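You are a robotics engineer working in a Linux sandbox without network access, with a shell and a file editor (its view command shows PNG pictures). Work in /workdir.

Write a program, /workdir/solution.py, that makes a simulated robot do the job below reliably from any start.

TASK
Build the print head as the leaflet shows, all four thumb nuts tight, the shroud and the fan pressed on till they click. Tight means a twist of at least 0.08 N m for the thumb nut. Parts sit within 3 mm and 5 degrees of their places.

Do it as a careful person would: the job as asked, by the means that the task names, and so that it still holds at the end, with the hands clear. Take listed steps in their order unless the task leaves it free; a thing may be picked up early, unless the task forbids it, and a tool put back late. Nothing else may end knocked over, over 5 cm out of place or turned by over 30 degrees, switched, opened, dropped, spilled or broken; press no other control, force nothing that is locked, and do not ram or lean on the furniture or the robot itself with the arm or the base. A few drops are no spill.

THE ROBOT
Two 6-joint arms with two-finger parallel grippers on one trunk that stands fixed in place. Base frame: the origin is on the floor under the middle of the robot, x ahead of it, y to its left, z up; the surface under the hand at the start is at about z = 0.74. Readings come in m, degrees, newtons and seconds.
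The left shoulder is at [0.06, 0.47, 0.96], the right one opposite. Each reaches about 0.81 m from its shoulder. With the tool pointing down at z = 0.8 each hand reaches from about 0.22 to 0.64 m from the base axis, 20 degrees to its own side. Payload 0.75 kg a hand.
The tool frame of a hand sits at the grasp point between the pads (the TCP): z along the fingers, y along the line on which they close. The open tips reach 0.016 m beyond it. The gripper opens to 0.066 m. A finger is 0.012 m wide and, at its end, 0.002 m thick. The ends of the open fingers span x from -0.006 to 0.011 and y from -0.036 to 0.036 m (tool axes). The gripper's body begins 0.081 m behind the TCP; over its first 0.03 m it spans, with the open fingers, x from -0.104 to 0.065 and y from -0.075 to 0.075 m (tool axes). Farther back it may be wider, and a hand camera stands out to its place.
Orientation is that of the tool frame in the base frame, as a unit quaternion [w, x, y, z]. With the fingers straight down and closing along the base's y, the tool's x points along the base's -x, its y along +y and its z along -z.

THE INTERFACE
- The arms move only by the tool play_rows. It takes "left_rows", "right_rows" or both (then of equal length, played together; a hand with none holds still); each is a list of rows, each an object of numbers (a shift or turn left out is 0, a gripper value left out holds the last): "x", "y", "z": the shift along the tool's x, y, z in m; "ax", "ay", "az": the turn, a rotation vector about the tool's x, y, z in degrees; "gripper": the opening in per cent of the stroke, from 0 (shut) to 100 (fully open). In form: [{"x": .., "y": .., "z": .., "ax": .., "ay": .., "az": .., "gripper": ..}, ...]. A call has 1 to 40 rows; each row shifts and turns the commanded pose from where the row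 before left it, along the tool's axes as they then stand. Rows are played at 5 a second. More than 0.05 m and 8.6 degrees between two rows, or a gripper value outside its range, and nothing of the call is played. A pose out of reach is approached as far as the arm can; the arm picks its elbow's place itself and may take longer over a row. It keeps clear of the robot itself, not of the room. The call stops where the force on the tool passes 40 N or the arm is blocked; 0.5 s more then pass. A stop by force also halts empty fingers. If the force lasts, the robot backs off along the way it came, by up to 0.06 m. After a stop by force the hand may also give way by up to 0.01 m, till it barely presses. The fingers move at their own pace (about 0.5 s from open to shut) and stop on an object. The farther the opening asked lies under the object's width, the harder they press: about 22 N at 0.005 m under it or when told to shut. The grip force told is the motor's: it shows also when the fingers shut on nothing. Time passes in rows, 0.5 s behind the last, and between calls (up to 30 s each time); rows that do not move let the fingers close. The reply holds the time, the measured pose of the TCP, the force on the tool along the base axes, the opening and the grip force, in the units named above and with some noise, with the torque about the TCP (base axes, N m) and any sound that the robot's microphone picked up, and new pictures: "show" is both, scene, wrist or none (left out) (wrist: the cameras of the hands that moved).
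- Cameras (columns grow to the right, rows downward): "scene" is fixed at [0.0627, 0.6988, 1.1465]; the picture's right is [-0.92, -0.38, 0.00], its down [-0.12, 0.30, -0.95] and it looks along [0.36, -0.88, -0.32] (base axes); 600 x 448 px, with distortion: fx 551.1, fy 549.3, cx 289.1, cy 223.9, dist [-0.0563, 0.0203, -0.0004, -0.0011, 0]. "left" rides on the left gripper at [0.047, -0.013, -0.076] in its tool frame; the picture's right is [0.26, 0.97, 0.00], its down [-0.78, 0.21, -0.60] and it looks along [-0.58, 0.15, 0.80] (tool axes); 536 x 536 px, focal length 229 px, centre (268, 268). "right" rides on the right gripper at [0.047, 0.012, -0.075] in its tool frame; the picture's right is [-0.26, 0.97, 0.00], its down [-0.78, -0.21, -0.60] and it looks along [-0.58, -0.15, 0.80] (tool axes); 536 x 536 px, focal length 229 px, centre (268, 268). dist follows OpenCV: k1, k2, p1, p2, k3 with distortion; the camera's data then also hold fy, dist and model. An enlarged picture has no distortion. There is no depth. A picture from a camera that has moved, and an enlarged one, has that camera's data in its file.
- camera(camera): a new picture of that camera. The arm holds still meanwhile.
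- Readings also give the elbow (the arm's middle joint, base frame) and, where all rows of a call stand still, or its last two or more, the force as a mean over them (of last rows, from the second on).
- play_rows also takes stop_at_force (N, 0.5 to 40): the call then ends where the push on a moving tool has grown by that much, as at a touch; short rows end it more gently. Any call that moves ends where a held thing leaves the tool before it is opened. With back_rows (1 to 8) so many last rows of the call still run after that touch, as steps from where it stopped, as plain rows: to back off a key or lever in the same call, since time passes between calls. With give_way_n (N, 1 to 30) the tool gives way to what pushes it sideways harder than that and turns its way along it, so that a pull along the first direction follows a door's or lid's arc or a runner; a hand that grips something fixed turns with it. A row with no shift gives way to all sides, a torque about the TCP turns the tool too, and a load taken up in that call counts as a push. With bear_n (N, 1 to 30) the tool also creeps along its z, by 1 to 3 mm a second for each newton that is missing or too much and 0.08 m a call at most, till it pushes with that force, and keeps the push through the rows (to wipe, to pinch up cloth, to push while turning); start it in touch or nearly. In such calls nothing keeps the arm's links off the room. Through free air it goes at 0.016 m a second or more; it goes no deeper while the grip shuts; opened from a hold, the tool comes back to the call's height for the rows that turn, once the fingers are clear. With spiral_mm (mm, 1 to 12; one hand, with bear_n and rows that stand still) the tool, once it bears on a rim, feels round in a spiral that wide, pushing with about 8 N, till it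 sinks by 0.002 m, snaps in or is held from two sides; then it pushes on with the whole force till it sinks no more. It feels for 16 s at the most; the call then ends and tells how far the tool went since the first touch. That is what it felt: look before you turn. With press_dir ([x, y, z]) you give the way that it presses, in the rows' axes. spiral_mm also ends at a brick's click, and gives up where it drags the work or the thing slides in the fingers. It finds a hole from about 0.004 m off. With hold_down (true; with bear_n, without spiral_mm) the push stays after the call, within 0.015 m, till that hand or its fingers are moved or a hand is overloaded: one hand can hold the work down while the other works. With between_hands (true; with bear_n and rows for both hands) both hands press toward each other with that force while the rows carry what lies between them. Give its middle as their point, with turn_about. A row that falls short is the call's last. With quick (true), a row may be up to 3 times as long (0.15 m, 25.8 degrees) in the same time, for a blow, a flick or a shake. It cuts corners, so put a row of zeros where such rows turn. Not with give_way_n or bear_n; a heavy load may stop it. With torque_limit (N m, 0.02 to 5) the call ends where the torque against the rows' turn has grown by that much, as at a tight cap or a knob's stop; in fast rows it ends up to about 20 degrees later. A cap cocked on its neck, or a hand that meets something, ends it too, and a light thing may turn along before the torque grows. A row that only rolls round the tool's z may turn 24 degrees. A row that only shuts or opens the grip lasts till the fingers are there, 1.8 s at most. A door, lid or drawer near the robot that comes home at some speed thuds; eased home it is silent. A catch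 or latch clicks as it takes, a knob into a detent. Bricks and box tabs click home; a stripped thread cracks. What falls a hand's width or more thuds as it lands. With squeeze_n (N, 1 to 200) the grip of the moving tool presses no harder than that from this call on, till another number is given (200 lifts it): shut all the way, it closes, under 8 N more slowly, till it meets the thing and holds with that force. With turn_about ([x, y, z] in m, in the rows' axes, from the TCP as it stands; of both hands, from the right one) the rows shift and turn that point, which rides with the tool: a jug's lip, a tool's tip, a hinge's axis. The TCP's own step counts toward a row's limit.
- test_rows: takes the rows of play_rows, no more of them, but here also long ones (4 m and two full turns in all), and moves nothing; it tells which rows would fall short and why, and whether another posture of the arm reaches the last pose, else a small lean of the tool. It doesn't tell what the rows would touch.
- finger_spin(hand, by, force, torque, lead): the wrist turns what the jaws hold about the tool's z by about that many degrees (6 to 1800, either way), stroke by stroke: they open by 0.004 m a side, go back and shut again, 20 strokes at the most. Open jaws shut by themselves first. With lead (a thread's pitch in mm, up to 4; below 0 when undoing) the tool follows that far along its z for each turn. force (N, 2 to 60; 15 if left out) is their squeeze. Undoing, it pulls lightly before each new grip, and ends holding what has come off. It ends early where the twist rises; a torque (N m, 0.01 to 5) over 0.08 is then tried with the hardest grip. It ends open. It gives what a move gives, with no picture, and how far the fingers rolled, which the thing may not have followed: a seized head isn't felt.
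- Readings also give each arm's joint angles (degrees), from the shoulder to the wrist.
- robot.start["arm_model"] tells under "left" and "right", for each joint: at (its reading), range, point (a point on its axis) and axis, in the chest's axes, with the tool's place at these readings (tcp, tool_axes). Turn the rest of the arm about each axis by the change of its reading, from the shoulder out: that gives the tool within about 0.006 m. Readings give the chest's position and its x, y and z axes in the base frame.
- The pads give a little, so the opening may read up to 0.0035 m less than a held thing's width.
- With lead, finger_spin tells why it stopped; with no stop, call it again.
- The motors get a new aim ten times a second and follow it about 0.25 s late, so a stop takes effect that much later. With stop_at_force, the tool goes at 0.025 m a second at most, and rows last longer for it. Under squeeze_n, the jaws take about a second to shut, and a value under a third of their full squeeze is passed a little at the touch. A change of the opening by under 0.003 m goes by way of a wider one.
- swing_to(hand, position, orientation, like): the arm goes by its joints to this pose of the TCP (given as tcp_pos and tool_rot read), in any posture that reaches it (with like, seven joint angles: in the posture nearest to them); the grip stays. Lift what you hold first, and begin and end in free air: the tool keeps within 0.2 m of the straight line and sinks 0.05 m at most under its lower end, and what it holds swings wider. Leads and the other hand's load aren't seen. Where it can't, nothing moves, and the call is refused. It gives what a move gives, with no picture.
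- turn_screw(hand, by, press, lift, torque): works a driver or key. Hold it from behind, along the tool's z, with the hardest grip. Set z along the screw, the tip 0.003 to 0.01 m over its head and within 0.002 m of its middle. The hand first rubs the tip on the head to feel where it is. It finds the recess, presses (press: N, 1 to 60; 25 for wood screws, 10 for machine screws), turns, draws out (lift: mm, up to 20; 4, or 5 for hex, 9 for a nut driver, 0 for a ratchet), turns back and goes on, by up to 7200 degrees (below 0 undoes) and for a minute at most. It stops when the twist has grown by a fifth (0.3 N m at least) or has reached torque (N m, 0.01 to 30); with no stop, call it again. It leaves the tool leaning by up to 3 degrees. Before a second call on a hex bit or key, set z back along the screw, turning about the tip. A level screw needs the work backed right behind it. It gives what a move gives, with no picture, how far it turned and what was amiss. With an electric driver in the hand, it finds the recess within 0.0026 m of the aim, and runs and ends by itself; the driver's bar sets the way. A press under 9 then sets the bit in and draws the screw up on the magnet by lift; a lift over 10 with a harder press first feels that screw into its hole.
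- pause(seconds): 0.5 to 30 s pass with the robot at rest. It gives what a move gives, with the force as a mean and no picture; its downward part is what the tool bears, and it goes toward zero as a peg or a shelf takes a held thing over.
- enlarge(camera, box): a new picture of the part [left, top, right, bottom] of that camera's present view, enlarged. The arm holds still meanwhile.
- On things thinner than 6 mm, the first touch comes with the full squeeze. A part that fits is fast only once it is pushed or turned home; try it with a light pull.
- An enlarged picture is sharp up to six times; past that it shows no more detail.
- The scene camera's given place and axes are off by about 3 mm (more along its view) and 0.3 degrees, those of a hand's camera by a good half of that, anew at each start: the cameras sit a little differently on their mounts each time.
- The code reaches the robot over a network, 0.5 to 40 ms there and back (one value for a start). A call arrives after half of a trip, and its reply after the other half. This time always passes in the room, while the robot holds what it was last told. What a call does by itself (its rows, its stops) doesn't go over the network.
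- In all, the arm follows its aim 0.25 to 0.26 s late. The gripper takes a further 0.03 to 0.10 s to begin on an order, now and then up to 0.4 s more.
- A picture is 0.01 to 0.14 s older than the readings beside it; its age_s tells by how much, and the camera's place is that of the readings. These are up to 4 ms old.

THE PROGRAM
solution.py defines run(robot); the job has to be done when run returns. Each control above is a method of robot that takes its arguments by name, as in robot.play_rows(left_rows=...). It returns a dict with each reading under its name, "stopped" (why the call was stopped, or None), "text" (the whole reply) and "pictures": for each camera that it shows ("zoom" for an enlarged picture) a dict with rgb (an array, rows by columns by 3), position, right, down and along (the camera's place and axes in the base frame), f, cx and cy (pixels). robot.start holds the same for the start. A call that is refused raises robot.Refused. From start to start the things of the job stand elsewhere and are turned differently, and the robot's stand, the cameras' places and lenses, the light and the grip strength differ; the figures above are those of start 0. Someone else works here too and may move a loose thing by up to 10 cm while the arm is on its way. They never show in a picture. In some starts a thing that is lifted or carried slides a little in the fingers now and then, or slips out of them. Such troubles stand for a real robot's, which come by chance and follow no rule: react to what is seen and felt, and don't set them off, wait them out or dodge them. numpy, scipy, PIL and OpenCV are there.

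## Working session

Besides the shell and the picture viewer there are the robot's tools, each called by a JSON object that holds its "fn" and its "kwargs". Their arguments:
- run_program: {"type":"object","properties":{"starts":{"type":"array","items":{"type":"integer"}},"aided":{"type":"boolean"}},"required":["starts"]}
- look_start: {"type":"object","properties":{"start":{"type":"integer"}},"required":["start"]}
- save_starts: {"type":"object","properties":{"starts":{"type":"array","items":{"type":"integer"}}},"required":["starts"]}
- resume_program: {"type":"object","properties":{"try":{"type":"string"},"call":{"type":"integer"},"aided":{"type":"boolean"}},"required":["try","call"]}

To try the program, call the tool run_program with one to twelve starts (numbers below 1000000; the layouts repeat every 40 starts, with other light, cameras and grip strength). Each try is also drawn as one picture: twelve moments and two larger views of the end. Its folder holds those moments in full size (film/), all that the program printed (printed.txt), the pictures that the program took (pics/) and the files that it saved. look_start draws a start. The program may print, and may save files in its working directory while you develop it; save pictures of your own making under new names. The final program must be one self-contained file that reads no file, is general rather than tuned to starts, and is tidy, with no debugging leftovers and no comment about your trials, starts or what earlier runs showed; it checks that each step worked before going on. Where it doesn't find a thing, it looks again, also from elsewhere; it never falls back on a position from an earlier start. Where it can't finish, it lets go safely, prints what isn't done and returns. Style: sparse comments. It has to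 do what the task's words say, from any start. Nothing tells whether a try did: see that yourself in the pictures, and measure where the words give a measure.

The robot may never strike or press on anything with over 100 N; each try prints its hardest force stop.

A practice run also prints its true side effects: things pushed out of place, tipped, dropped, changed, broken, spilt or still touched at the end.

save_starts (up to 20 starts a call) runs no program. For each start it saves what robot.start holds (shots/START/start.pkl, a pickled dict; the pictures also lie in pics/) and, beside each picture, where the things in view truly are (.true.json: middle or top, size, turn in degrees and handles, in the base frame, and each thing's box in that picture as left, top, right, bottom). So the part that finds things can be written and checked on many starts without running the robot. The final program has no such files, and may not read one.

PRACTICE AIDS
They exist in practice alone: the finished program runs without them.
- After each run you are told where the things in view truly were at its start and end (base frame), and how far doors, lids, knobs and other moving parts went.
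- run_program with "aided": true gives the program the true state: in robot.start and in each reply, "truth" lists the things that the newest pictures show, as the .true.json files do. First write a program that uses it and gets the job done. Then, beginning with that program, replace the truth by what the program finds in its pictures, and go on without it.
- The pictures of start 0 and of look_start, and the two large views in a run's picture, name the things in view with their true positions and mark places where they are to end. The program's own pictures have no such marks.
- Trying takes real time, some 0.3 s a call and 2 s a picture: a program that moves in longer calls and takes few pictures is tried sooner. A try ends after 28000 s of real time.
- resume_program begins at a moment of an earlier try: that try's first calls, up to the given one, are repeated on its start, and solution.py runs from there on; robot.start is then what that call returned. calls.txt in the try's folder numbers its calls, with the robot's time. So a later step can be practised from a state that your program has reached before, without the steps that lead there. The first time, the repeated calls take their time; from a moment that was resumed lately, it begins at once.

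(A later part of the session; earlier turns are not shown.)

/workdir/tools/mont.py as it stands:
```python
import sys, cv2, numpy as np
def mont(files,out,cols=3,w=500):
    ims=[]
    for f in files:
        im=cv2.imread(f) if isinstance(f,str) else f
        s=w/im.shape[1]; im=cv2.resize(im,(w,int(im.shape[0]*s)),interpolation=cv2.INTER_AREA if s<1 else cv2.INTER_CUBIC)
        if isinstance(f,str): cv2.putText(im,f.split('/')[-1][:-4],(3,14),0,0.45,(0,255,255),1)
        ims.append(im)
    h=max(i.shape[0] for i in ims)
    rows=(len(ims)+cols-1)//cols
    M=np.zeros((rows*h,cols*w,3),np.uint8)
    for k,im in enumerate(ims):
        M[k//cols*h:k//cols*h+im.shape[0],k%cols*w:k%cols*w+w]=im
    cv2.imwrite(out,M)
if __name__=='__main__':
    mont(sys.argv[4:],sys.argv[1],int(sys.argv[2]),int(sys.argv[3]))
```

View /workdir/view/a.png

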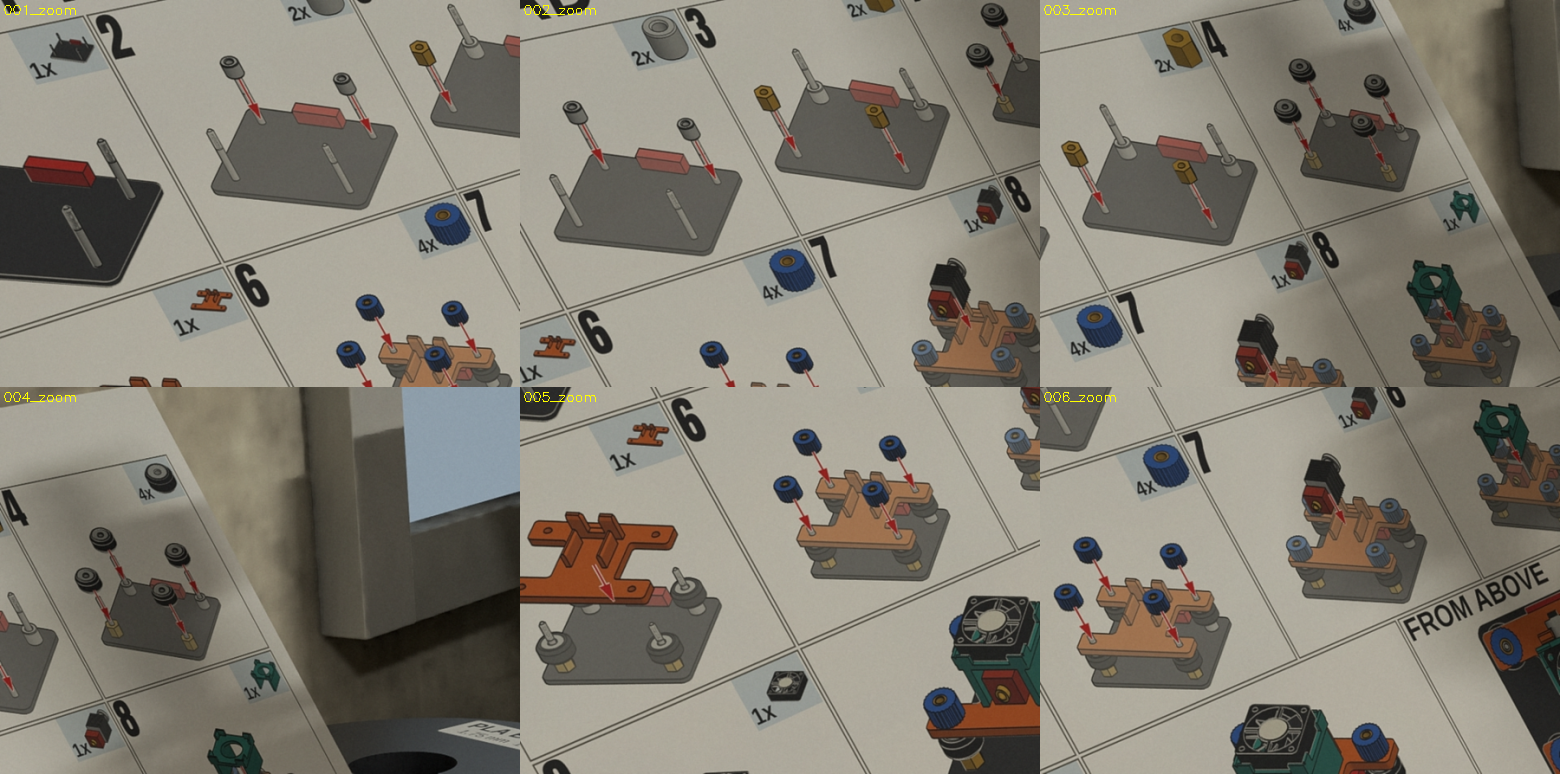

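View /workdir/view/b.png

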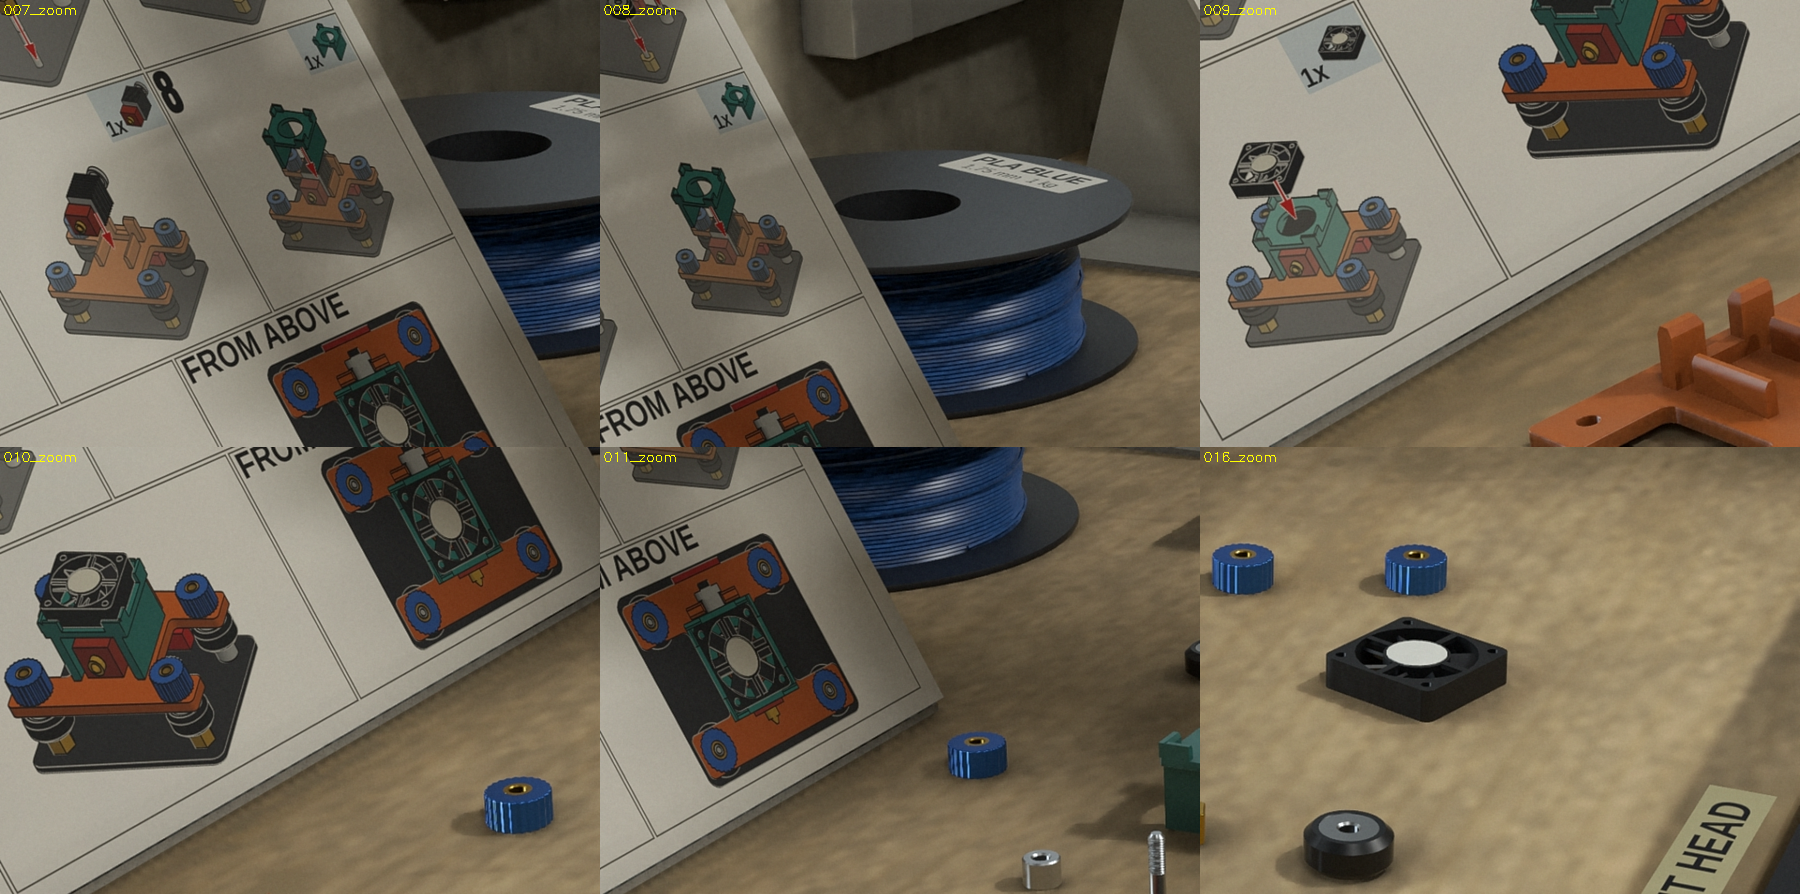

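View /workdir/view/c.png

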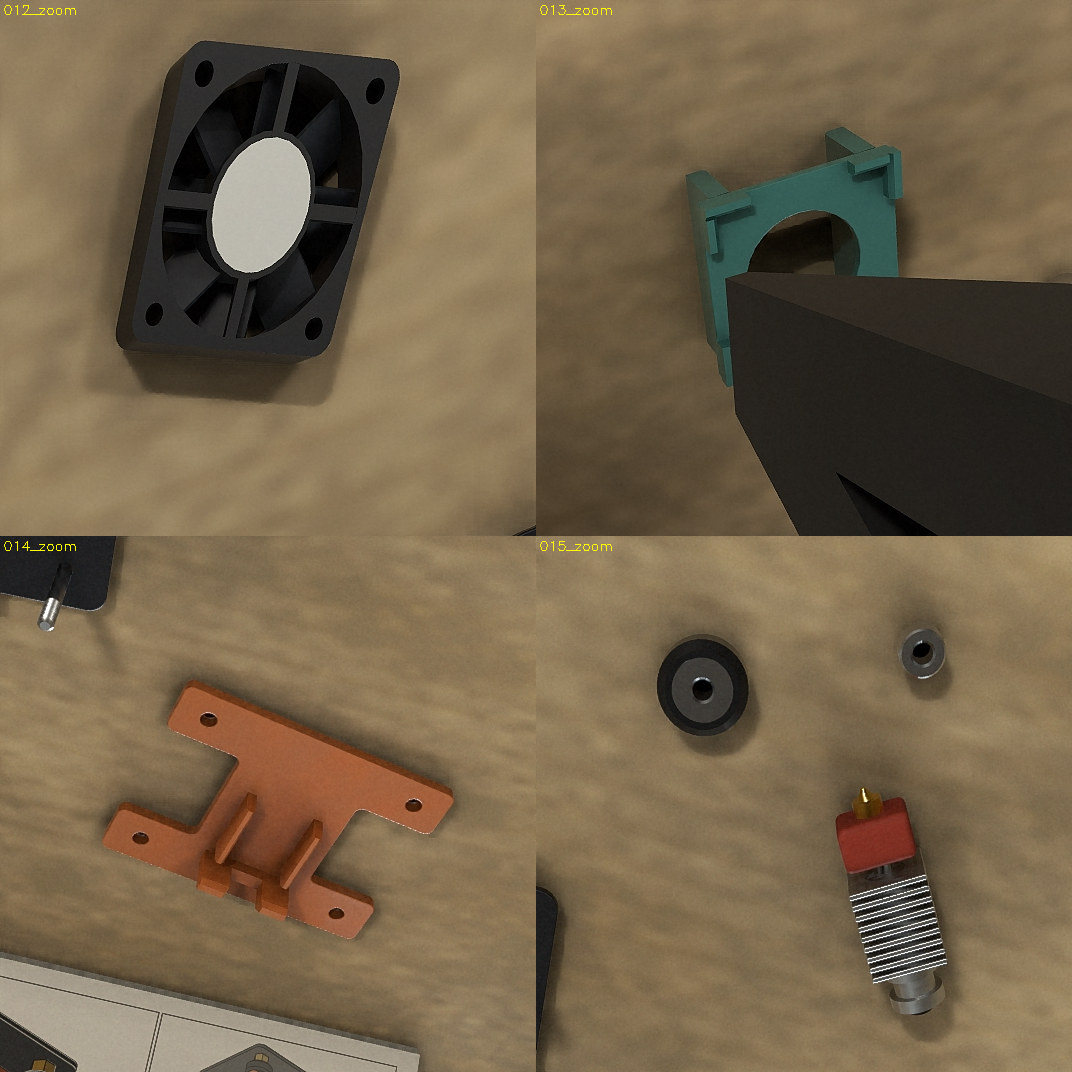

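```bash
cd /workdir; python3 - <<'EOF'
import pickle, json, numpy as np, cv2, sys
sys.path.insert(0,'tools')
from mont import mont
ims=[]
for s in range(20):
    d=pickle.load(open(f'shots/{s}/start.pkl','rb'))
    ims.append(d['pictures']['scene']['rgb'][60:,:450,::-1].copy())
    th={}
    for c in ['scene','left','right']:
        for t in json.load(open(f'shots/{s}/pics/000_{c}.true.json'))['things']:
            th[(t['name'],tuple(t['centre']))]=t
    P=np.array([t['centre'] for t in th.values()])
    pl=[t for t in th.values() if t['name']=='carriage plate']
    print(s,len(th),'x',P[:,0].min(),P[:,0].max(),'y',P[:,1].min(),P[:,1].max(),'plate',pl[0]['centre'],pl[0]['yaw'],pl[0]['size'],pl[0]['foot_top_z'],[ (t['name'][:9],t['yaw']) for t in th.values() if t['name'] in('hot end mount','hot end','fan shroud')], d['left_tcp_pos'],d['right_tcp_pos'],d['chest position'])
print(set(k[0] for k in th))
mont(ims[:12],'view/a.png',4,450)
EOF
```

```text
0 16 x 0.305 0.605 y -0.312 0.201 plate [0.445, -0.043, 0.76] -86.0 [0.108, 0.088, 0.04] [0.74, 0.78] [('hot end m', -101.0), ('hot end', -56.0), ('fan shrou', 91.0)] [0.2868, 0.0435, 1.0512] [0.4082, -0.3046, 1.029] [0.0, 0.0001, 0.9601]
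1 16 x 0.271 0.61 y -0.355 0.296 plate [0.467, 0.008, 0.76] 114.0 [0.108, 0.088, 0.04] [0.74, 0.78] [('hot end m', -77.0), ('hot end', -47.0), ('fan shrou', -151.0)] [0.311, 0.1697, 1.0582] [0.3953, -0.1354, 0.9507] [-0.0, -0.0001, 0.9601]
2 16 x 0.251 0.615 y -0.323 0.12 plate [0.571, 0.015, 0.76] 38.0 [0.108, 0.088, 0.04] [0.74, 0.78] [('hot end m', -128.0), ('hot end', -80.0), ('fan shrou', 82.0)] [0.328, 0.1342, 1.0156] [0.2625, -0.1237, 1.0762] [0.0, -0.0001, 0.9601]
3 16 x 0.263 0.558 y -0.189 0.381 plate [0.551, 0.367, 0.76] -170.0 [0.108, 0.088, 0.04] [0.74, 0.78] [('hot end m', 11.0), ('hot end', -159.0), ('fan shrou', -143.0)] [0.3466, 0.3201, 1.076] [0.3535, -0.0194, 0.9858] [0.0, -0.0001, 0.9601]
4 16 x 0.263 0.582 y -0.399 0.237 plate [0.565, -0.232, 0.76] 157.0 [0.108, 0.088, 0.04] [0.74, 0.78] [('hot end m', -41.0), ('hot end', -3.0), ('fan shrou', -29.0)] [0.3511, 0.0496, 1.0293] [0.3634, -0.2057, 1.0299] [0.0001, -0.0001, 0.96]
5 16 x 0.273 0.634 y -0.232 0.245 plate [0.456, -0.006, 0.76] -90.0 [0.108, 0.088, 0.04] [0.74, 0.78] [('hot end m', -11.0), ('hot end', 57.0), ('fan shrou', 159.0)] [0.324, 0.1435, 1.0325] [0.3301, -0.1283, 0.9998] [-0.0001, -0.0001, 0.9601]
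6 16 x 0.274 0.624 y -0.395 0.311 plate [0.434, 0.084, 0.76] 92.0 [0.108, 0.088, 0.04] [0.74, 0.78] [('hot end m', 179.0), ('hot end', -5.0), ('fan shrou', -151.0)] [0.3165, 0.1602, 1.0813] [0.2769, -0.0864, 1.0502] [0.0001, -0.0, 0.9603]
7 16 x 0.245 0.577 y -0.364 0.227 plate [0.405, -0.001, 0.76] 151.0 [0.108, 0.088, 0.04] [0.74, 0.78] [('hot end m', -87.0), ('hot end', -147.0), ('fan shrou', 8.0)] [0.3435, 0.086, 1.0231] [0.3593, -0.2146, 1.0681] [0.0, -0.0001, 0.9599]
8 16 x 0.326 0.652 y -0.307 0.246 plate [0.578, 0.092, 0.76] 163.0 [0.108, 0.088, 0.04] [0.74, 0.78] [('hot end m', -119.0), ('hot end', 85.0), ('fan shrou', 2.0)] [0.3747, 0.1857, 0.973] [0.2678, -0.1108, 1.0686] [-0.0, 0.0, 0.9601]
9 16 x 0.304 0.663 y -0.355 0.289 plate [0.519, 0.004, 0.76] -147.0 [0.108, 0.088, 0.04] [0.74, 0.78] [('hot end m', 58.0), ('hot end', 97.0), ('fan shrou', -22.0)] [0.3803, 0.1739, 0.9942] [0.3642, -0.2061, 1.0421] [-0.0, -0.0001, 0.96]
10 16 x 0.254 0.553 y -0.446 0.253 plate [0.453, -0.078, 0.76] -79.0 [0.108, 0.088, 0.04] [0.74, 0.78] [('hot end m', 130.0), ('hot end', 136.0), ('fan shrou', -103.0)] [0.3408, 0.0966, 1.0399] [0.463, -0.2988, 0.9711] [-0.0, -0.0002, 0.9599]
11 16 x 0.31 0.648 y -0.375 0.245 plate [0.591, 0.01, 0.76] 20.0 [0.108, 0.088, 0.04] [0.74, 0.78] [('hot end m', 23.0), ('hot end', -135.0), ('fan shrou', -8.0)] [0.3307, 0.1262, 1.0212] [0.3626, -0.2076, 1.0049] [0.0002, -0.0001, 0.96]
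12 16 x 0.291 0.589 y -0.163 0.252 plate [0.518, -0.06, 0.76] 14.0 [0.108, 0.088, 0.04] [0.74, 0.78] [('hot end m', -45.0), ('hot end', 19.0), ('fan shrou', -147.0)] [0.324, 0.1435, 1.0116] [0.2667, -0.116, 1.0697] [0.0001, 0.0, 0.9602]
13 16 x 0.244 0.589 y -0.252 0.324 plate [0.451, -0.004, 0.76] 125.0 [0.108, 0.088, 0.04] [0.74, 0.78] [('hot end m', 125.0), ('hot end', 25.0), ('fan shrou', 129.0)] [0.3136, 0.1642, 1.0366] [0.3434, -0.0838, 0.9732] [0.0001, 0.0001, 0.96]
14 16 x 0.266 0.623 y -0.153 0.366 plate [0.506, 0.054, 0.76] 118.0 [0.108, 0.088, 0.04] [0.74, 0.78] [('hot end m', -139.0), ('hot end', -173.0), ('fan shrou', 13.0)] [0.3148, 0.1629, 1.0757] [0.3485, -0.0618, 1.0033] [0.0, 0.0, 0.96]
15 16 x 0.194 0.567 y -0.407 0.186 plate [0.405, -0.06, 0.76] -90.0 [0.108, 0.088, 0.04] [0.74, 0.78] [('hot end m', 67.0), ('hot end', 123.0), ('fan shrou', 21.0)] [0.3371, 0.109, 1.0478] [0.3746, -0.184, 1.002] [-0.0001, 0.0001, 0.96]
16 16 x 0.296 0.656 y -0.291 0.402 plate [0.526, 0.099, 0.76] -93.0 [0.108, 0.088, 0.04] [0.74, 0.78] [('hot end m', -27.0), ('hot end', -109.0), ('fan shrou', -13.0)] [0.3238, 0.1444, 1.0603] [0.3358, -0.1131, 1.0335] [0.0, 0.0002, 0.9599]
17 16 x 0.247 0.601 y -0.396 0.174 plate [0.528, -0.085, 0.76] -180.0 [0.108, 0.088, 0.04] [0.74, 0.78] [('hot end m', -115.0), ('hot end', -66.0), ('fan shrou', 128.0)] [0.3415, 0.0931, 0.9789] [0.4724, -0.2926, 0.9742] [0.0001, 0.0, 0.96]
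18 16 x 0.335 0.665 y -0.208 0.31 plate [0.455, 0.097, 0.76] -43.0 [0.108, 0.088, 0.04] [0.74, 0.78] [('hot end m', -52.0), ('hot end', -92.0), ('fan shrou', 62.0)] [0.3632, 0.2077, 1.0297] [0.3363, -0.1099, 1.0394] [0.0, 0.0002, 0.9602]
19 16 x 0.328 0.668 y -0.335 0.289 plate [0.466, 0.113, 0.76] -166.0 [0.108, 0.088, 0.04] [0.74, 0.78] [('hot end m', -105.0), ('hot end', 164.0), ('fan shrou', -119.0)] [0.2619, 0.1244, 1.0768] [0.2765, -0.0874, 1.0689] [-0.0001, -0.0, 0.9599]
{'thumb nut', 'fan shroud', 'carriage plate', 'round spacer', 'carriage wheel', 'hot end mount', 'hex spacer', 'hot end', 'hot end fan'}
```

View /workdir/view/a.png

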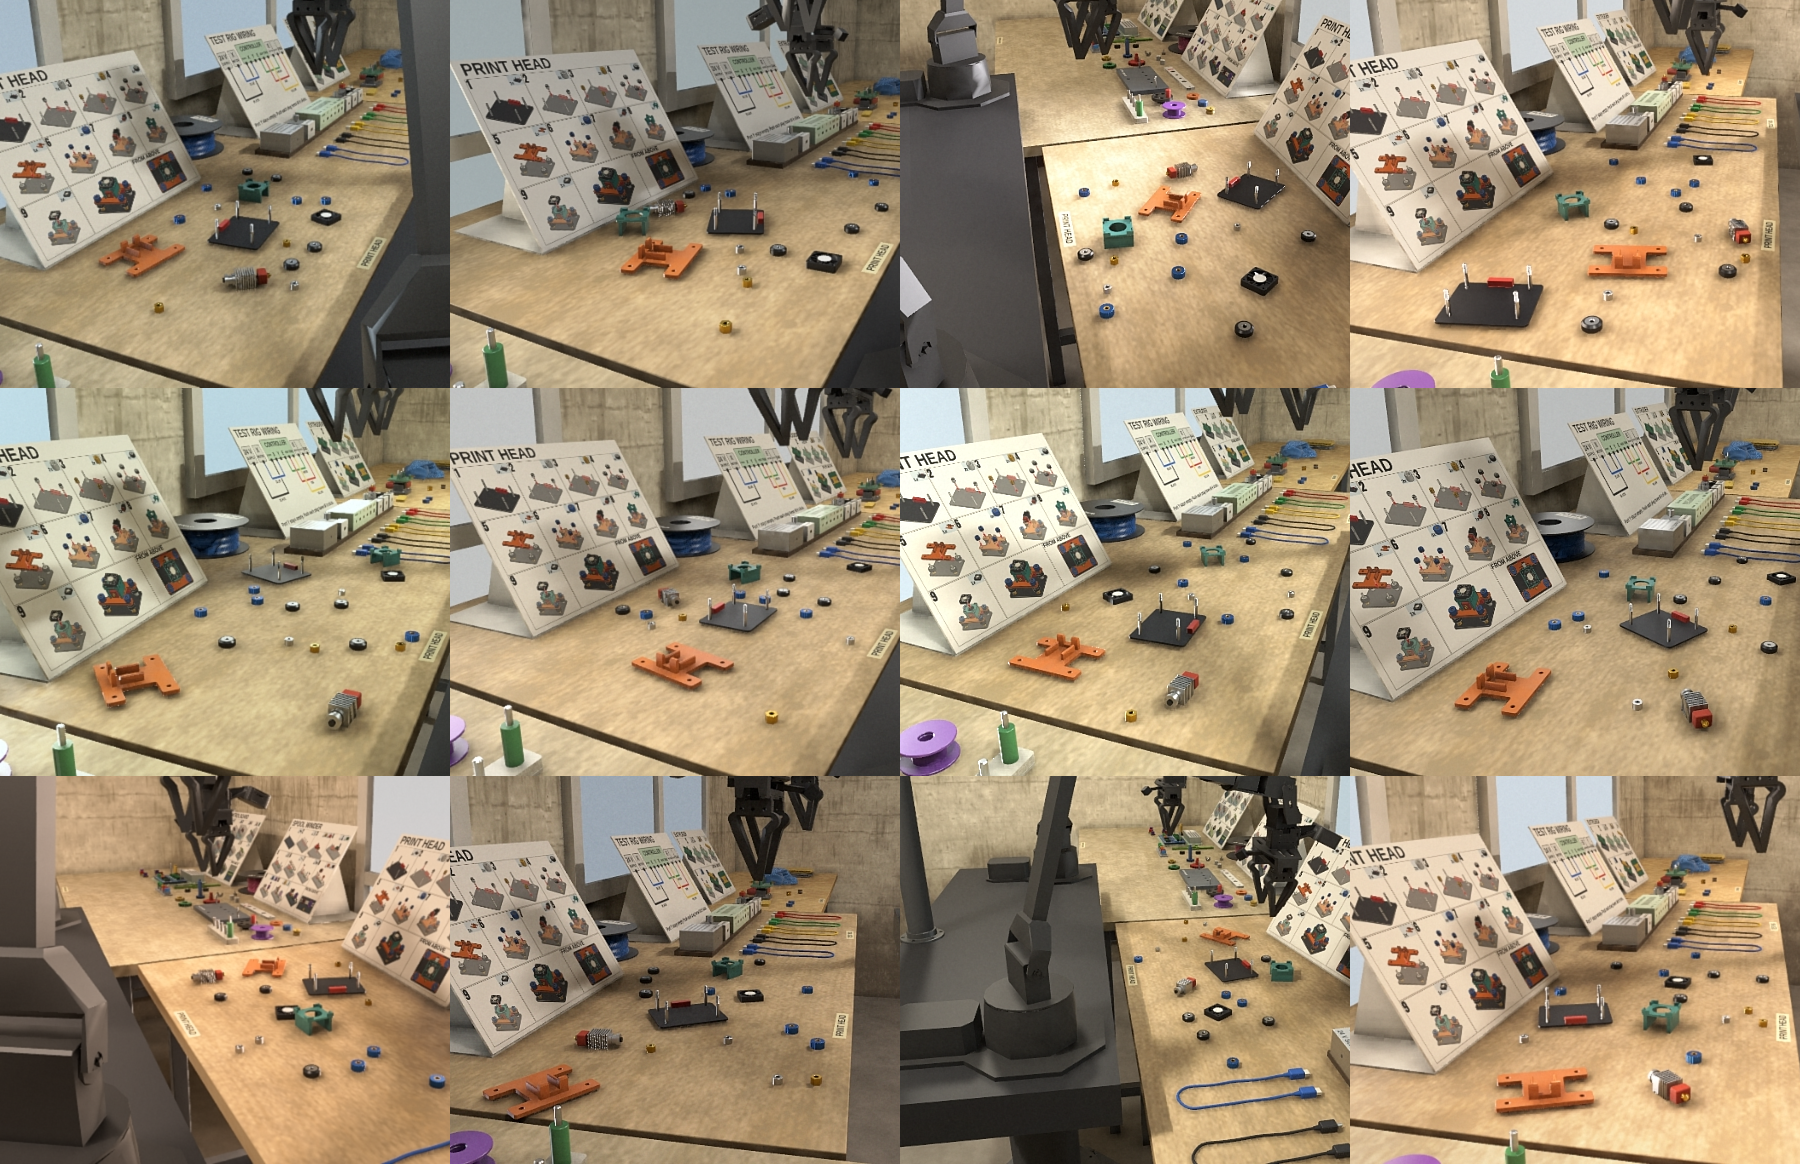

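```bash
cd /workdir; python3 - <<'EOF'
import pickle, json, numpy as np, cv2, sys
sys.path.insert(0,'tools')
from mont import mont
np.set_printoptions(precision=3,suppress=True,linewidth=200)
ims=[]
col={'thumb nut':(255,80,0),'fan shroud':(100,160,0),'carriage plate':(0,0,0),'round spacer':(150,150,150),'carriage wheel':(40,40,40),'hot end mount':(0,120,255),'hex spacer':(0,200,220),'hot end':(0,0,200),'hot end fan':(120,0,120)}
for s in range(20):
    d=pickle.load(open(f'shots/{s}/start.pkl','rb'))
    th={}
    for c in ['scene','left','right']:
        for t in json.load(open(f'shots/{s}/pics/000_{c}.true.json'))['things']:
            th[(t['name'],tuple(t['centre']))]=t
    im=np.full((300,500,3),255,np.uint8)
    f=lambda x,y:(int(250-y*500),int(380-x*500))
    for sy in(.47,-.47):
        cv2.circle(im,f(.06,sy),int(.59*500),(200,200,200),1)
    out=[]
    for t in th.values():
        x,y,z=t['centre']; r=min(np.hypot(x-.06,y-.47),np.hypot(x-.06,y+.47))
        if r>.59: out.append((t['name'][-6:],round(float(r),2)))
        box=cv2.boxPoints(((0,0),(t['size'][0]*1000,t['size'][1]*1000),t['yaw']))/1000
        cv2.fillPoly(im,[np.array([f(x+a,y+b) for a,b in box])],col[t['name']])
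    cv2.putText(im,str(s),(5,20),0,.6,(0,0,0),1)
    ims.append(im)
    print(s,out, d['pictures']['scene']['position'])
    if s==19: print([t for t in th.values() if t['name']=='hot end fan'], d['arm_model']['left'])
mont(ims,'view/a.png',4,400)
EOF
```

```text
0 [('spacer', 0.59), (' mount', 0.62), ('mb nut', 0.67), ('mb nut', 0.61)] [0.063 0.699 1.147]
1 [(' plate', 0.62), (' wheel', 0.68), ('ot end', 0.7), ('mb nut', 0.64), ('mb nut', 0.6), ('shroud', 0.65)] [0.101 0.735 1.047]
2 [(' plate', 0.68), (' wheel', 0.62)] [ 0.187 -0.822  1.241]
3 [('shroud', 0.63)] [0.253 0.872 1.105]
4 [('mb nut', 0.61), ('mb nut', 0.61), ('mb nut', 0.69)] [0.134 0.732 1.051]
5 [(' plate', 0.61), ('spacer', 0.62), ('spacer', 0.64), (' wheel', 0.71), ('ot end', 0.7), ('mb nut', 0.67)] [0.102 0.699 1.04 ]
6 [('spacer', 0.69), (' wheel', 0.6)] [0.139 0.755 1.1  ]
7 [('spacer', 0.62), ('mb nut', 0.67), ('mb nut', 0.66)] [0.205 0.755 1.111]
8 [(' plate', 0.64), ('spacer', 0.7), (' wheel', 0.62), ('spacer', 0.65), ('mb nut', 0.59)] [ 0.083 -0.798  1.108]
9 [(' plate', 0.65), (' wheel', 0.66), (' wheel', 0.65), (' wheel', 0.68), ('ot end', 0.64)] [0.264 0.839 1.043]
10 [(' wheel', 0.65), ('shroud', 0.6)] [ 0.155 -1.232  1.277]
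11 [(' plate', 0.7), ('spacer', 0.67), ('mb nut', 0.7), ('shroud', 0.6)] [0.327 0.801 1.058]
12 [(' plate', 0.61), (' wheel', 0.62), ('shroud', 0.61)] [0.091 0.772 1.107]
13 [(' plate', 0.61), ('spacer', 0.66), ('mb nut', 0.63)] [0.105 0.876 1.067]
14 [(' plate', 0.61), ('spacer', 0.59), ('mb nut', 0.72), ('shroud', 0.64)] [0.301 0.845 1.242]
15 [('spacer', 0.62)] [0.249 0.709 1.149]
16 [(' plate', 0.6), (' wheel', 0.64), ('spacer', 0.59), ('ot end', 0.62), ('mb nut', 0.67), ('mb nut', 0.66)] [0.2   0.863 1.145]
17 [(' plate', 0.61), ('spacer', 0.68)] [0.231 0.734 1.101]
18 [('spacer', 0.7), (' wheel', 0.68), ('mb nut', 0.67)] [0.192 0.897 1.075]
19 [(' wheel', 0.61), ('spacer', 0.7), (' wheel', 0.65), ('mb nut', 0.72)] [0.109 1.135 1.266]
[{'name': 'hot end fan', 'centre': [0.502, -0.171, 0.745], 'size': [0.04, 0.04, 0.01], 'yaw': -167.0, 'tilt': 0, 'foot_top_z': [0.74, 0.75], 'box': [248, 249, 273, 272]}] {'at': [59.68, 8.5, 0.0, 76.0, 0.14, 96.0, 59.55], 'range': [[-175.0, 175.0], [-104.0, 70.0], [0.0, 0.0], [2.0, 178.0], [-175.0, 175.0], [-105.0, 126.0], [-175.0, 175.0]], 'point': [[0.06, 0.47, -0.048], [0.06, 0.47, 0.0], [0.06, 0.47, 0.0], [0.1121, 0.3809, 0.2879], [0.2127, 0.209, 0.3071], [0.2629, 0.1231, 0.3166], [0.2622, 0.1238, 0.2119]], 'axis': [[0.0, 0.0, -1.0], [0.8632, 0.5049, 0.0], [0.0, 0.0, 0.0], [0.8632, 0.5049, 0.0], [-0.5026, 0.8592, -0.0958], [0.8633, 0.5047, -0.0024], [0.0065, -0.0064, 1.0]], 'slides': [False, False, False, False, False, False, False], 'tcp': [0.2617, 0.1244, 0.1169], 'tool_axes': [[-1.0, 0.0016, 0.0057], [0.0016, 1.0, 0.0063], [-0.0057, 0.0064, -1.0]]}
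```

View /workdir/view/a.png

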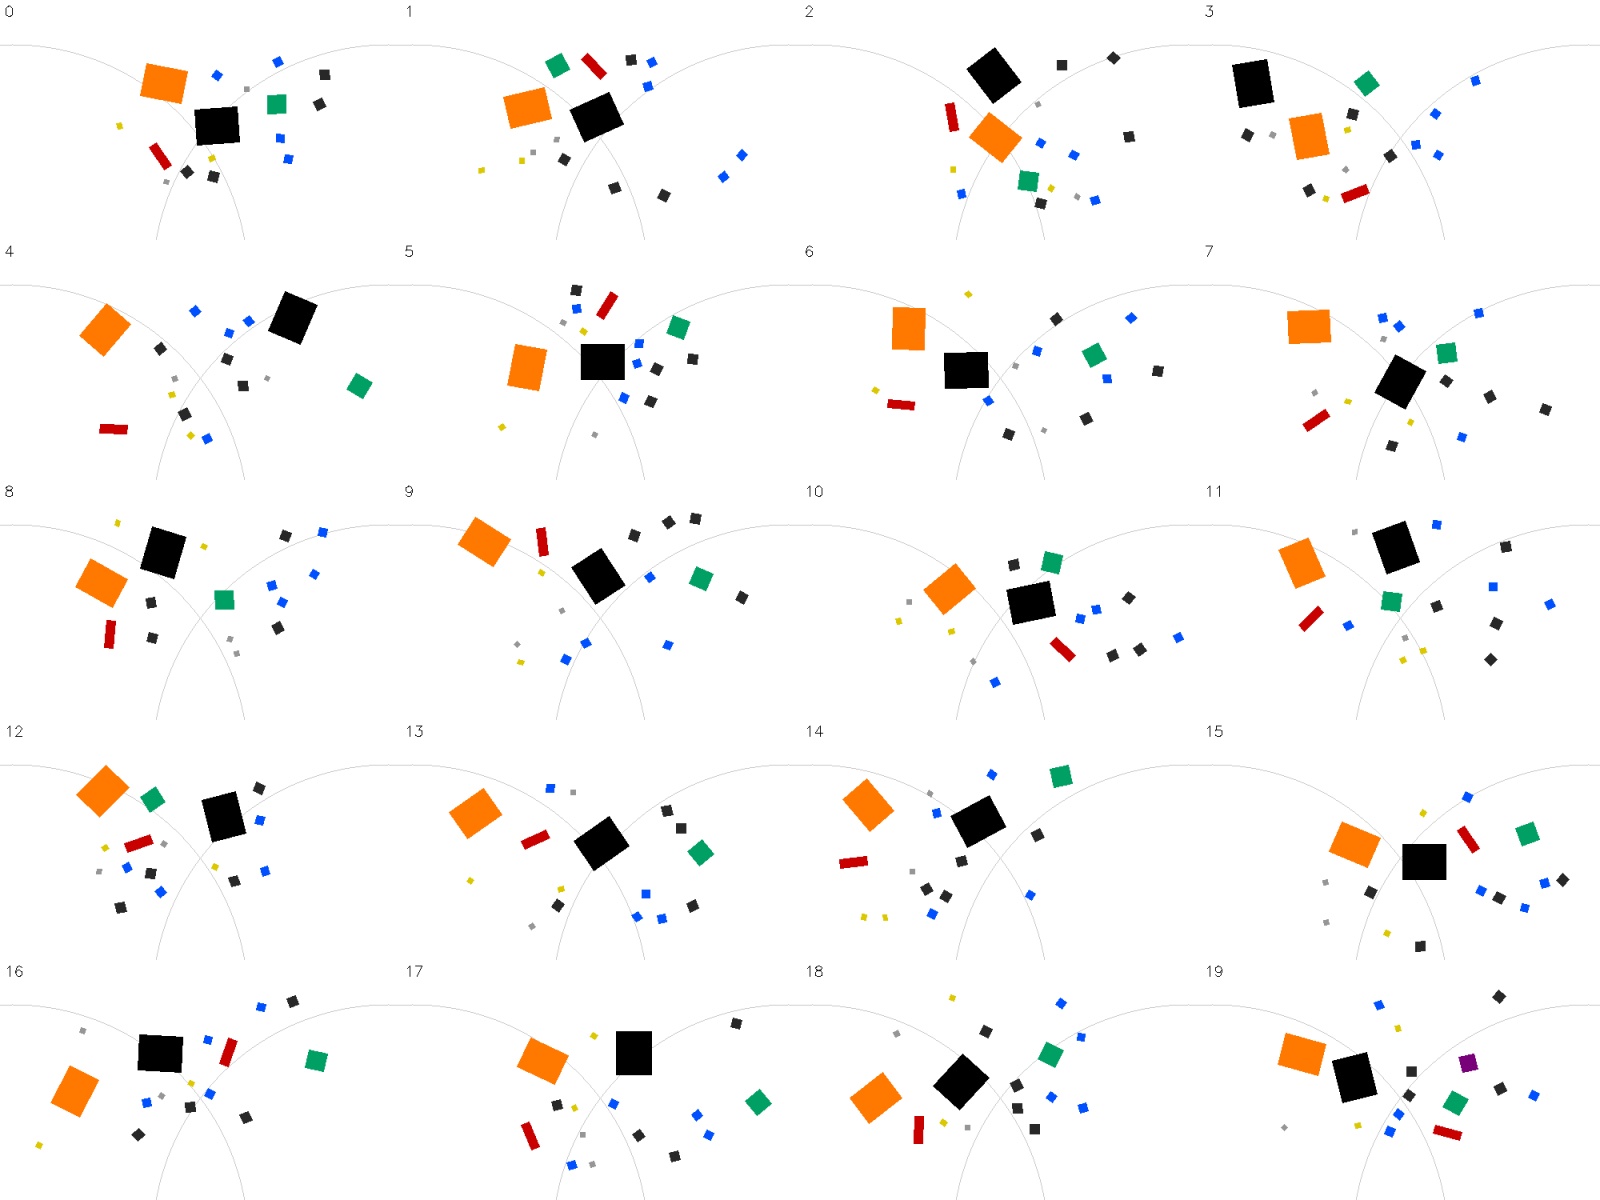

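```bash
cd /workdir; cat > solution.py <<'EOF'
import numpy as np, time
from scipy.spatial.transform import Rotation as Rot
np.set_printoptions(precision=4,suppress=True,linewidth=200)
def pose(r,h):
    q=r[h+'_tool_rot']; return np.array(r[h+'_tcp_pos']),Rot.from_quat([q[1],q[2],q[3],q[0]]).as_matrix()
def run(robot):
    h='right'
    p,R=pose(robot.start,h)
    R=np.diag([-1.,1,-1])
    st={'p':p.copy(),'R':R.copy()}
    def go(dp,rv=(0,0,0),n=1,tag='',**kw):
        rows=[]
        for i in range(n):
            d=st['R'].T@np.array(dp)/n; a=st['R'].T@np.array(rv,float)/n
            rows.append(dict(x=d[0],y=d[1],z=d[2],ax=a[0],ay=a[1],az=a[2]))
            st['p']=st['p']+np.array(dp)/n; st['R']=st['R']@Rot.from_rotvec(a,degrees=True).as_matrix()
        t=time.time()
        r=robot.play_rows(right_rows=rows,**kw)
        p,R=pose(r,h)
        print(tag,dp,rv,'t',r['clock'],'err mm',(p-st['p'])*1000,'deg',Rot.from_matrix(R@st['R'].T).as_rotvec(degrees=True).round(2),'F',r[h+'_force'],r[h+'_ft_torque'],r['stopped'],'real %.2f'%(time.time()-t))
        return r
    for i in range(2): r=go([0,0,0])
    print(r['text'])
    go([0,0.15,-0.15],n=10)
    go([0,0,0]); go([0,0,0],n=5)
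    t=time.time(); robot.enlarge(camera='scene',box=[170,0,400,260]); print('enl',time.time()-t)
    for d in ([1,0,0],[-1,0,0],[0,1,0],[0,-1,0],[0,0,1],[0,0,-1]):
        for i in range(6): go(np.array(d)*0.001)
    go([0,0,0],[0,0,90],n=12)
    robot.enlarge(camera='scene',box=[170,0,400,260])
    go([0,0,0],[0,0,-130],n=18)
    robot.enlarge(camera='scene',box=[170,0,400,260])
    t=time.time(); r=robot.camera(camera='right'); print('cam',time.time()-t)
    r=robot.play_rows(right_rows=[dict(gripper=0)],show='wrist'); print(r['text'])
    robot.enlarge(camera='right',box=[200,190,340,330])
    print(robot.test_rows(right_rows=[dict(x=-0.5)]))
EOF
```

```text
(no output)
```

{"fn": "run_program", "kwargs": {"starts": [0], "aided": true}}

```text
start 0: the program ran to its end; ended at 40 s after 50 calls; force stops 0; side effects: none; picture: runs/004_start0/film.png
truly, at the start (base frame, m): carriage plate middle [0.445, -0.043, 0.76], turned -86.0 degrees; round spacer middle [0.537, -0.117, 0.744], turned 172.0 degrees; carriage wheel middle [0.318, -0.034, 0.745], turned -101.0 degrees; round spacer middle [0.305, 0.084, 0.744], turned -10.0 degrees; carriage wheel middle [0.33, 0.032, 0.745], turned 40.0 degrees; hex spacer middle [0.445, 0.201, 0.744], turned -169.0 degrees; carriage wheel middle [0.573, -0.312, 0.745], turned 93.0 degrees; hex spacer middle [0.364, -0.03, 0.744], turned -70.0 degrees; carriage wheel middle [0.499, -0.299, 0.745], turned 24.0 degrees; hot end mount middle [0.551, 0.09, 0.753], turned -101.0 degrees; hot end middle [0.369, 0.099, 0.751], turned -56.0 degrees; thumb nut middle [0.571, -0.043, 0.745], turned 142.0 degrees; thumb nut middle [0.605, -0.195, 0.745], turned 30.0 degrees; thumb nut middle [0.362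, -0.221, 0.745], turned 172.0 degrees; thumb nut middle [0.414, -0.201, 0.745], turned -3.0 degrees; fan shroud middle [0.499, -0.192, 0.755], turned 91.0 degrees
truly, at the end (base frame, m): carriage plate middle [0.445, -0.043, 0.76], turned -86.0 degrees; round spacer middle [0.537, -0.117, 0.744], turned 172.0 degrees; carriage wheel middle [0.318, -0.034, 0.745], turned -101.0 degrees; round spacer middle [0.305, 0.084, 0.744], turned -10.0 degrees; carriage wheel middle [0.33, 0.032, 0.745], turned 40.0 degrees; hex spacer middle [0.445, 0.201, 0.744], turned -169.0 degrees; carriage wheel middle [0.573, -0.312, 0.745], turned 93.0 degrees; hex spacer middle [0.364, -0.03, 0.744], turned -70.0 degrees; carriage wheel middle [0.499, -0.299, 0.745], turned 24.0 degrees; hot end mount middle [0.551, 0.09, 0.753], turned -101.0 degrees; hot end middle [0.369, 0.099, 0.751], turned -56.0 degrees; thumb nut middle [0.571, -0.043, 0.745], turned 142.0 degrees; thumb nut middle [0.605, -0.195, 0.745], turned 30.0 degrees; thumb nut middle [0.362, -0.221, 0.745], turned 172.0 degrees; thumb nut middle [0.414, -0.201, 0.745], turned -3.0 degrees; fan shroud middle [0.499, -0.192, 0.755], turned 91.0 degrees
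s the last pose from here)', 'right hand would fall short': 'row 1 (row 1: joint 2 at its end (1 is at the shoulder); short by 0.196 m and 0.0 degrees; no clear posture reaches the last pose from here)', 'truth': [{'name': 'carriage plate', 'centre': [0.445, -0.043, 0.76], 'size': [0.108, 0.088, 0.04], 'yaw': -86.0, 'tilt': 0, 'foot_top_z': [0.74, 0.78]}, {'name': 'round spacer', 'centre': [0.537, -0.117, 0.744], 'size': [0.012, 0.012, 0.009], 'yaw': 172.0, 'tilt': 0, 'foot_top_z': [0.74, 0.749]}, {'name': 'carriage wheel', 'centre': [0.318, -0.034, 0.745], 'size': [0.024, 0.024, 0.01], 'yaw': -101.0, 'tilt': 0, 'foot_top_z': [0.74, 0.75]}, {'name': 'round spacer', 'centre': [0.305, 0.084, 0.744], 'size': [0.012, 0.012, 0.009], 'yaw': -10.0, 'tilt': 0, 'foot_top_z': [0.74, 0.749]}, {'name': 'carriage wheel', 'centre': [0.33, 0.032, 0.745], 'size': [0.024, 0.024, 0.01], 'yaw': 40.0, 'tilt': 0, 'foot_top_z': [0.74, 0.75]}, {'name': 'hex spacer', 'centre': [0.445, 0.201, 0.744], 'size': [0.014, 0.012, 0.009], 'yaw': -169.0, 'tilt': 0, 'foot_top_z': [0.74, 0.749]}, {'name': 'carriage wheel', 'centre': [0.573, -0.312, 0.745], 'size': [0.024, 0.024, 0.01], 'yaw': 93.0, 'tilt': 0, 'foot_top_z': [0.74, 0.75]}, {'name': 'hex spacer', 'centre': [0.364, -0.03, 0.744], 'size': [0.014, 0.012, 0.009], 'yaw': -70.0, 'tilt': 0, 'foot_top_z': [0.74, 0.749]}, {'name': 'carriage wheel', 'centre': [0.499, -0.299, 0.745], 'size': [0.024, 0.024, 0.01], 'yaw': 24.0, 'tilt': 0, 'foot_top_z': [0.74, 0.75]}, {'name': 'hot end mount', 'centre': [0.551, 0.09, 0.753], 'size': [0.104, 0.08, 0.026], 'yaw': -101.0, 'tilt': 0, 'foot_top_z': [0.74, 0.765]}, {'name': 'hot end', 'centre': [0.369, 0.099, 0.751], 'size': [0.022, 0.068, 0.022], 'yaw': -56.0, 'tilt': 0, 'foot_top_z': [0.74, 0.762]}, {'name': 'thumb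 nut', 'centre': [0.571, -0.043, 0.745], 'size': [0.02, 0.02, 0.01], 'yaw': 142.0, 'tilt': 0, 'foot_top_z': [0.74, 0.75]}, {'name': 'thumb nut', 'centre': [0.605, -0.195, 0.745], 'size': [0.02, 0.02, 0.01], 'yaw': 30.0, 'tilt': 0, 'foot_top_z': [0.74, 0.75]}, {'name': 'thumb nut', 'centre': [0.362, -0.221, 0.745], 'size': [0.02, 0.02, 0.01], 'yaw': 172.0, 'tilt': 0, 'foot_top_z': [0.74, 0.75]}, {'name': 'thumb nut', 'centre': [0.414, -0.201, 0.745], 'size': [0.02, 0.02, 0.01], 'yaw': -3.0, 'tilt': 0, 'foot_top_z': [0.74, 0.75]}, {'name': 'fan shroud', 'centre': [0.499, -0.192, 0.755], 'size': [0.046, 0.046, 0.031], 'yaw': 91.0, 'tilt': 0, 'foot_top_z': [0.74, 0.771]}], 'pictures': {}}
```

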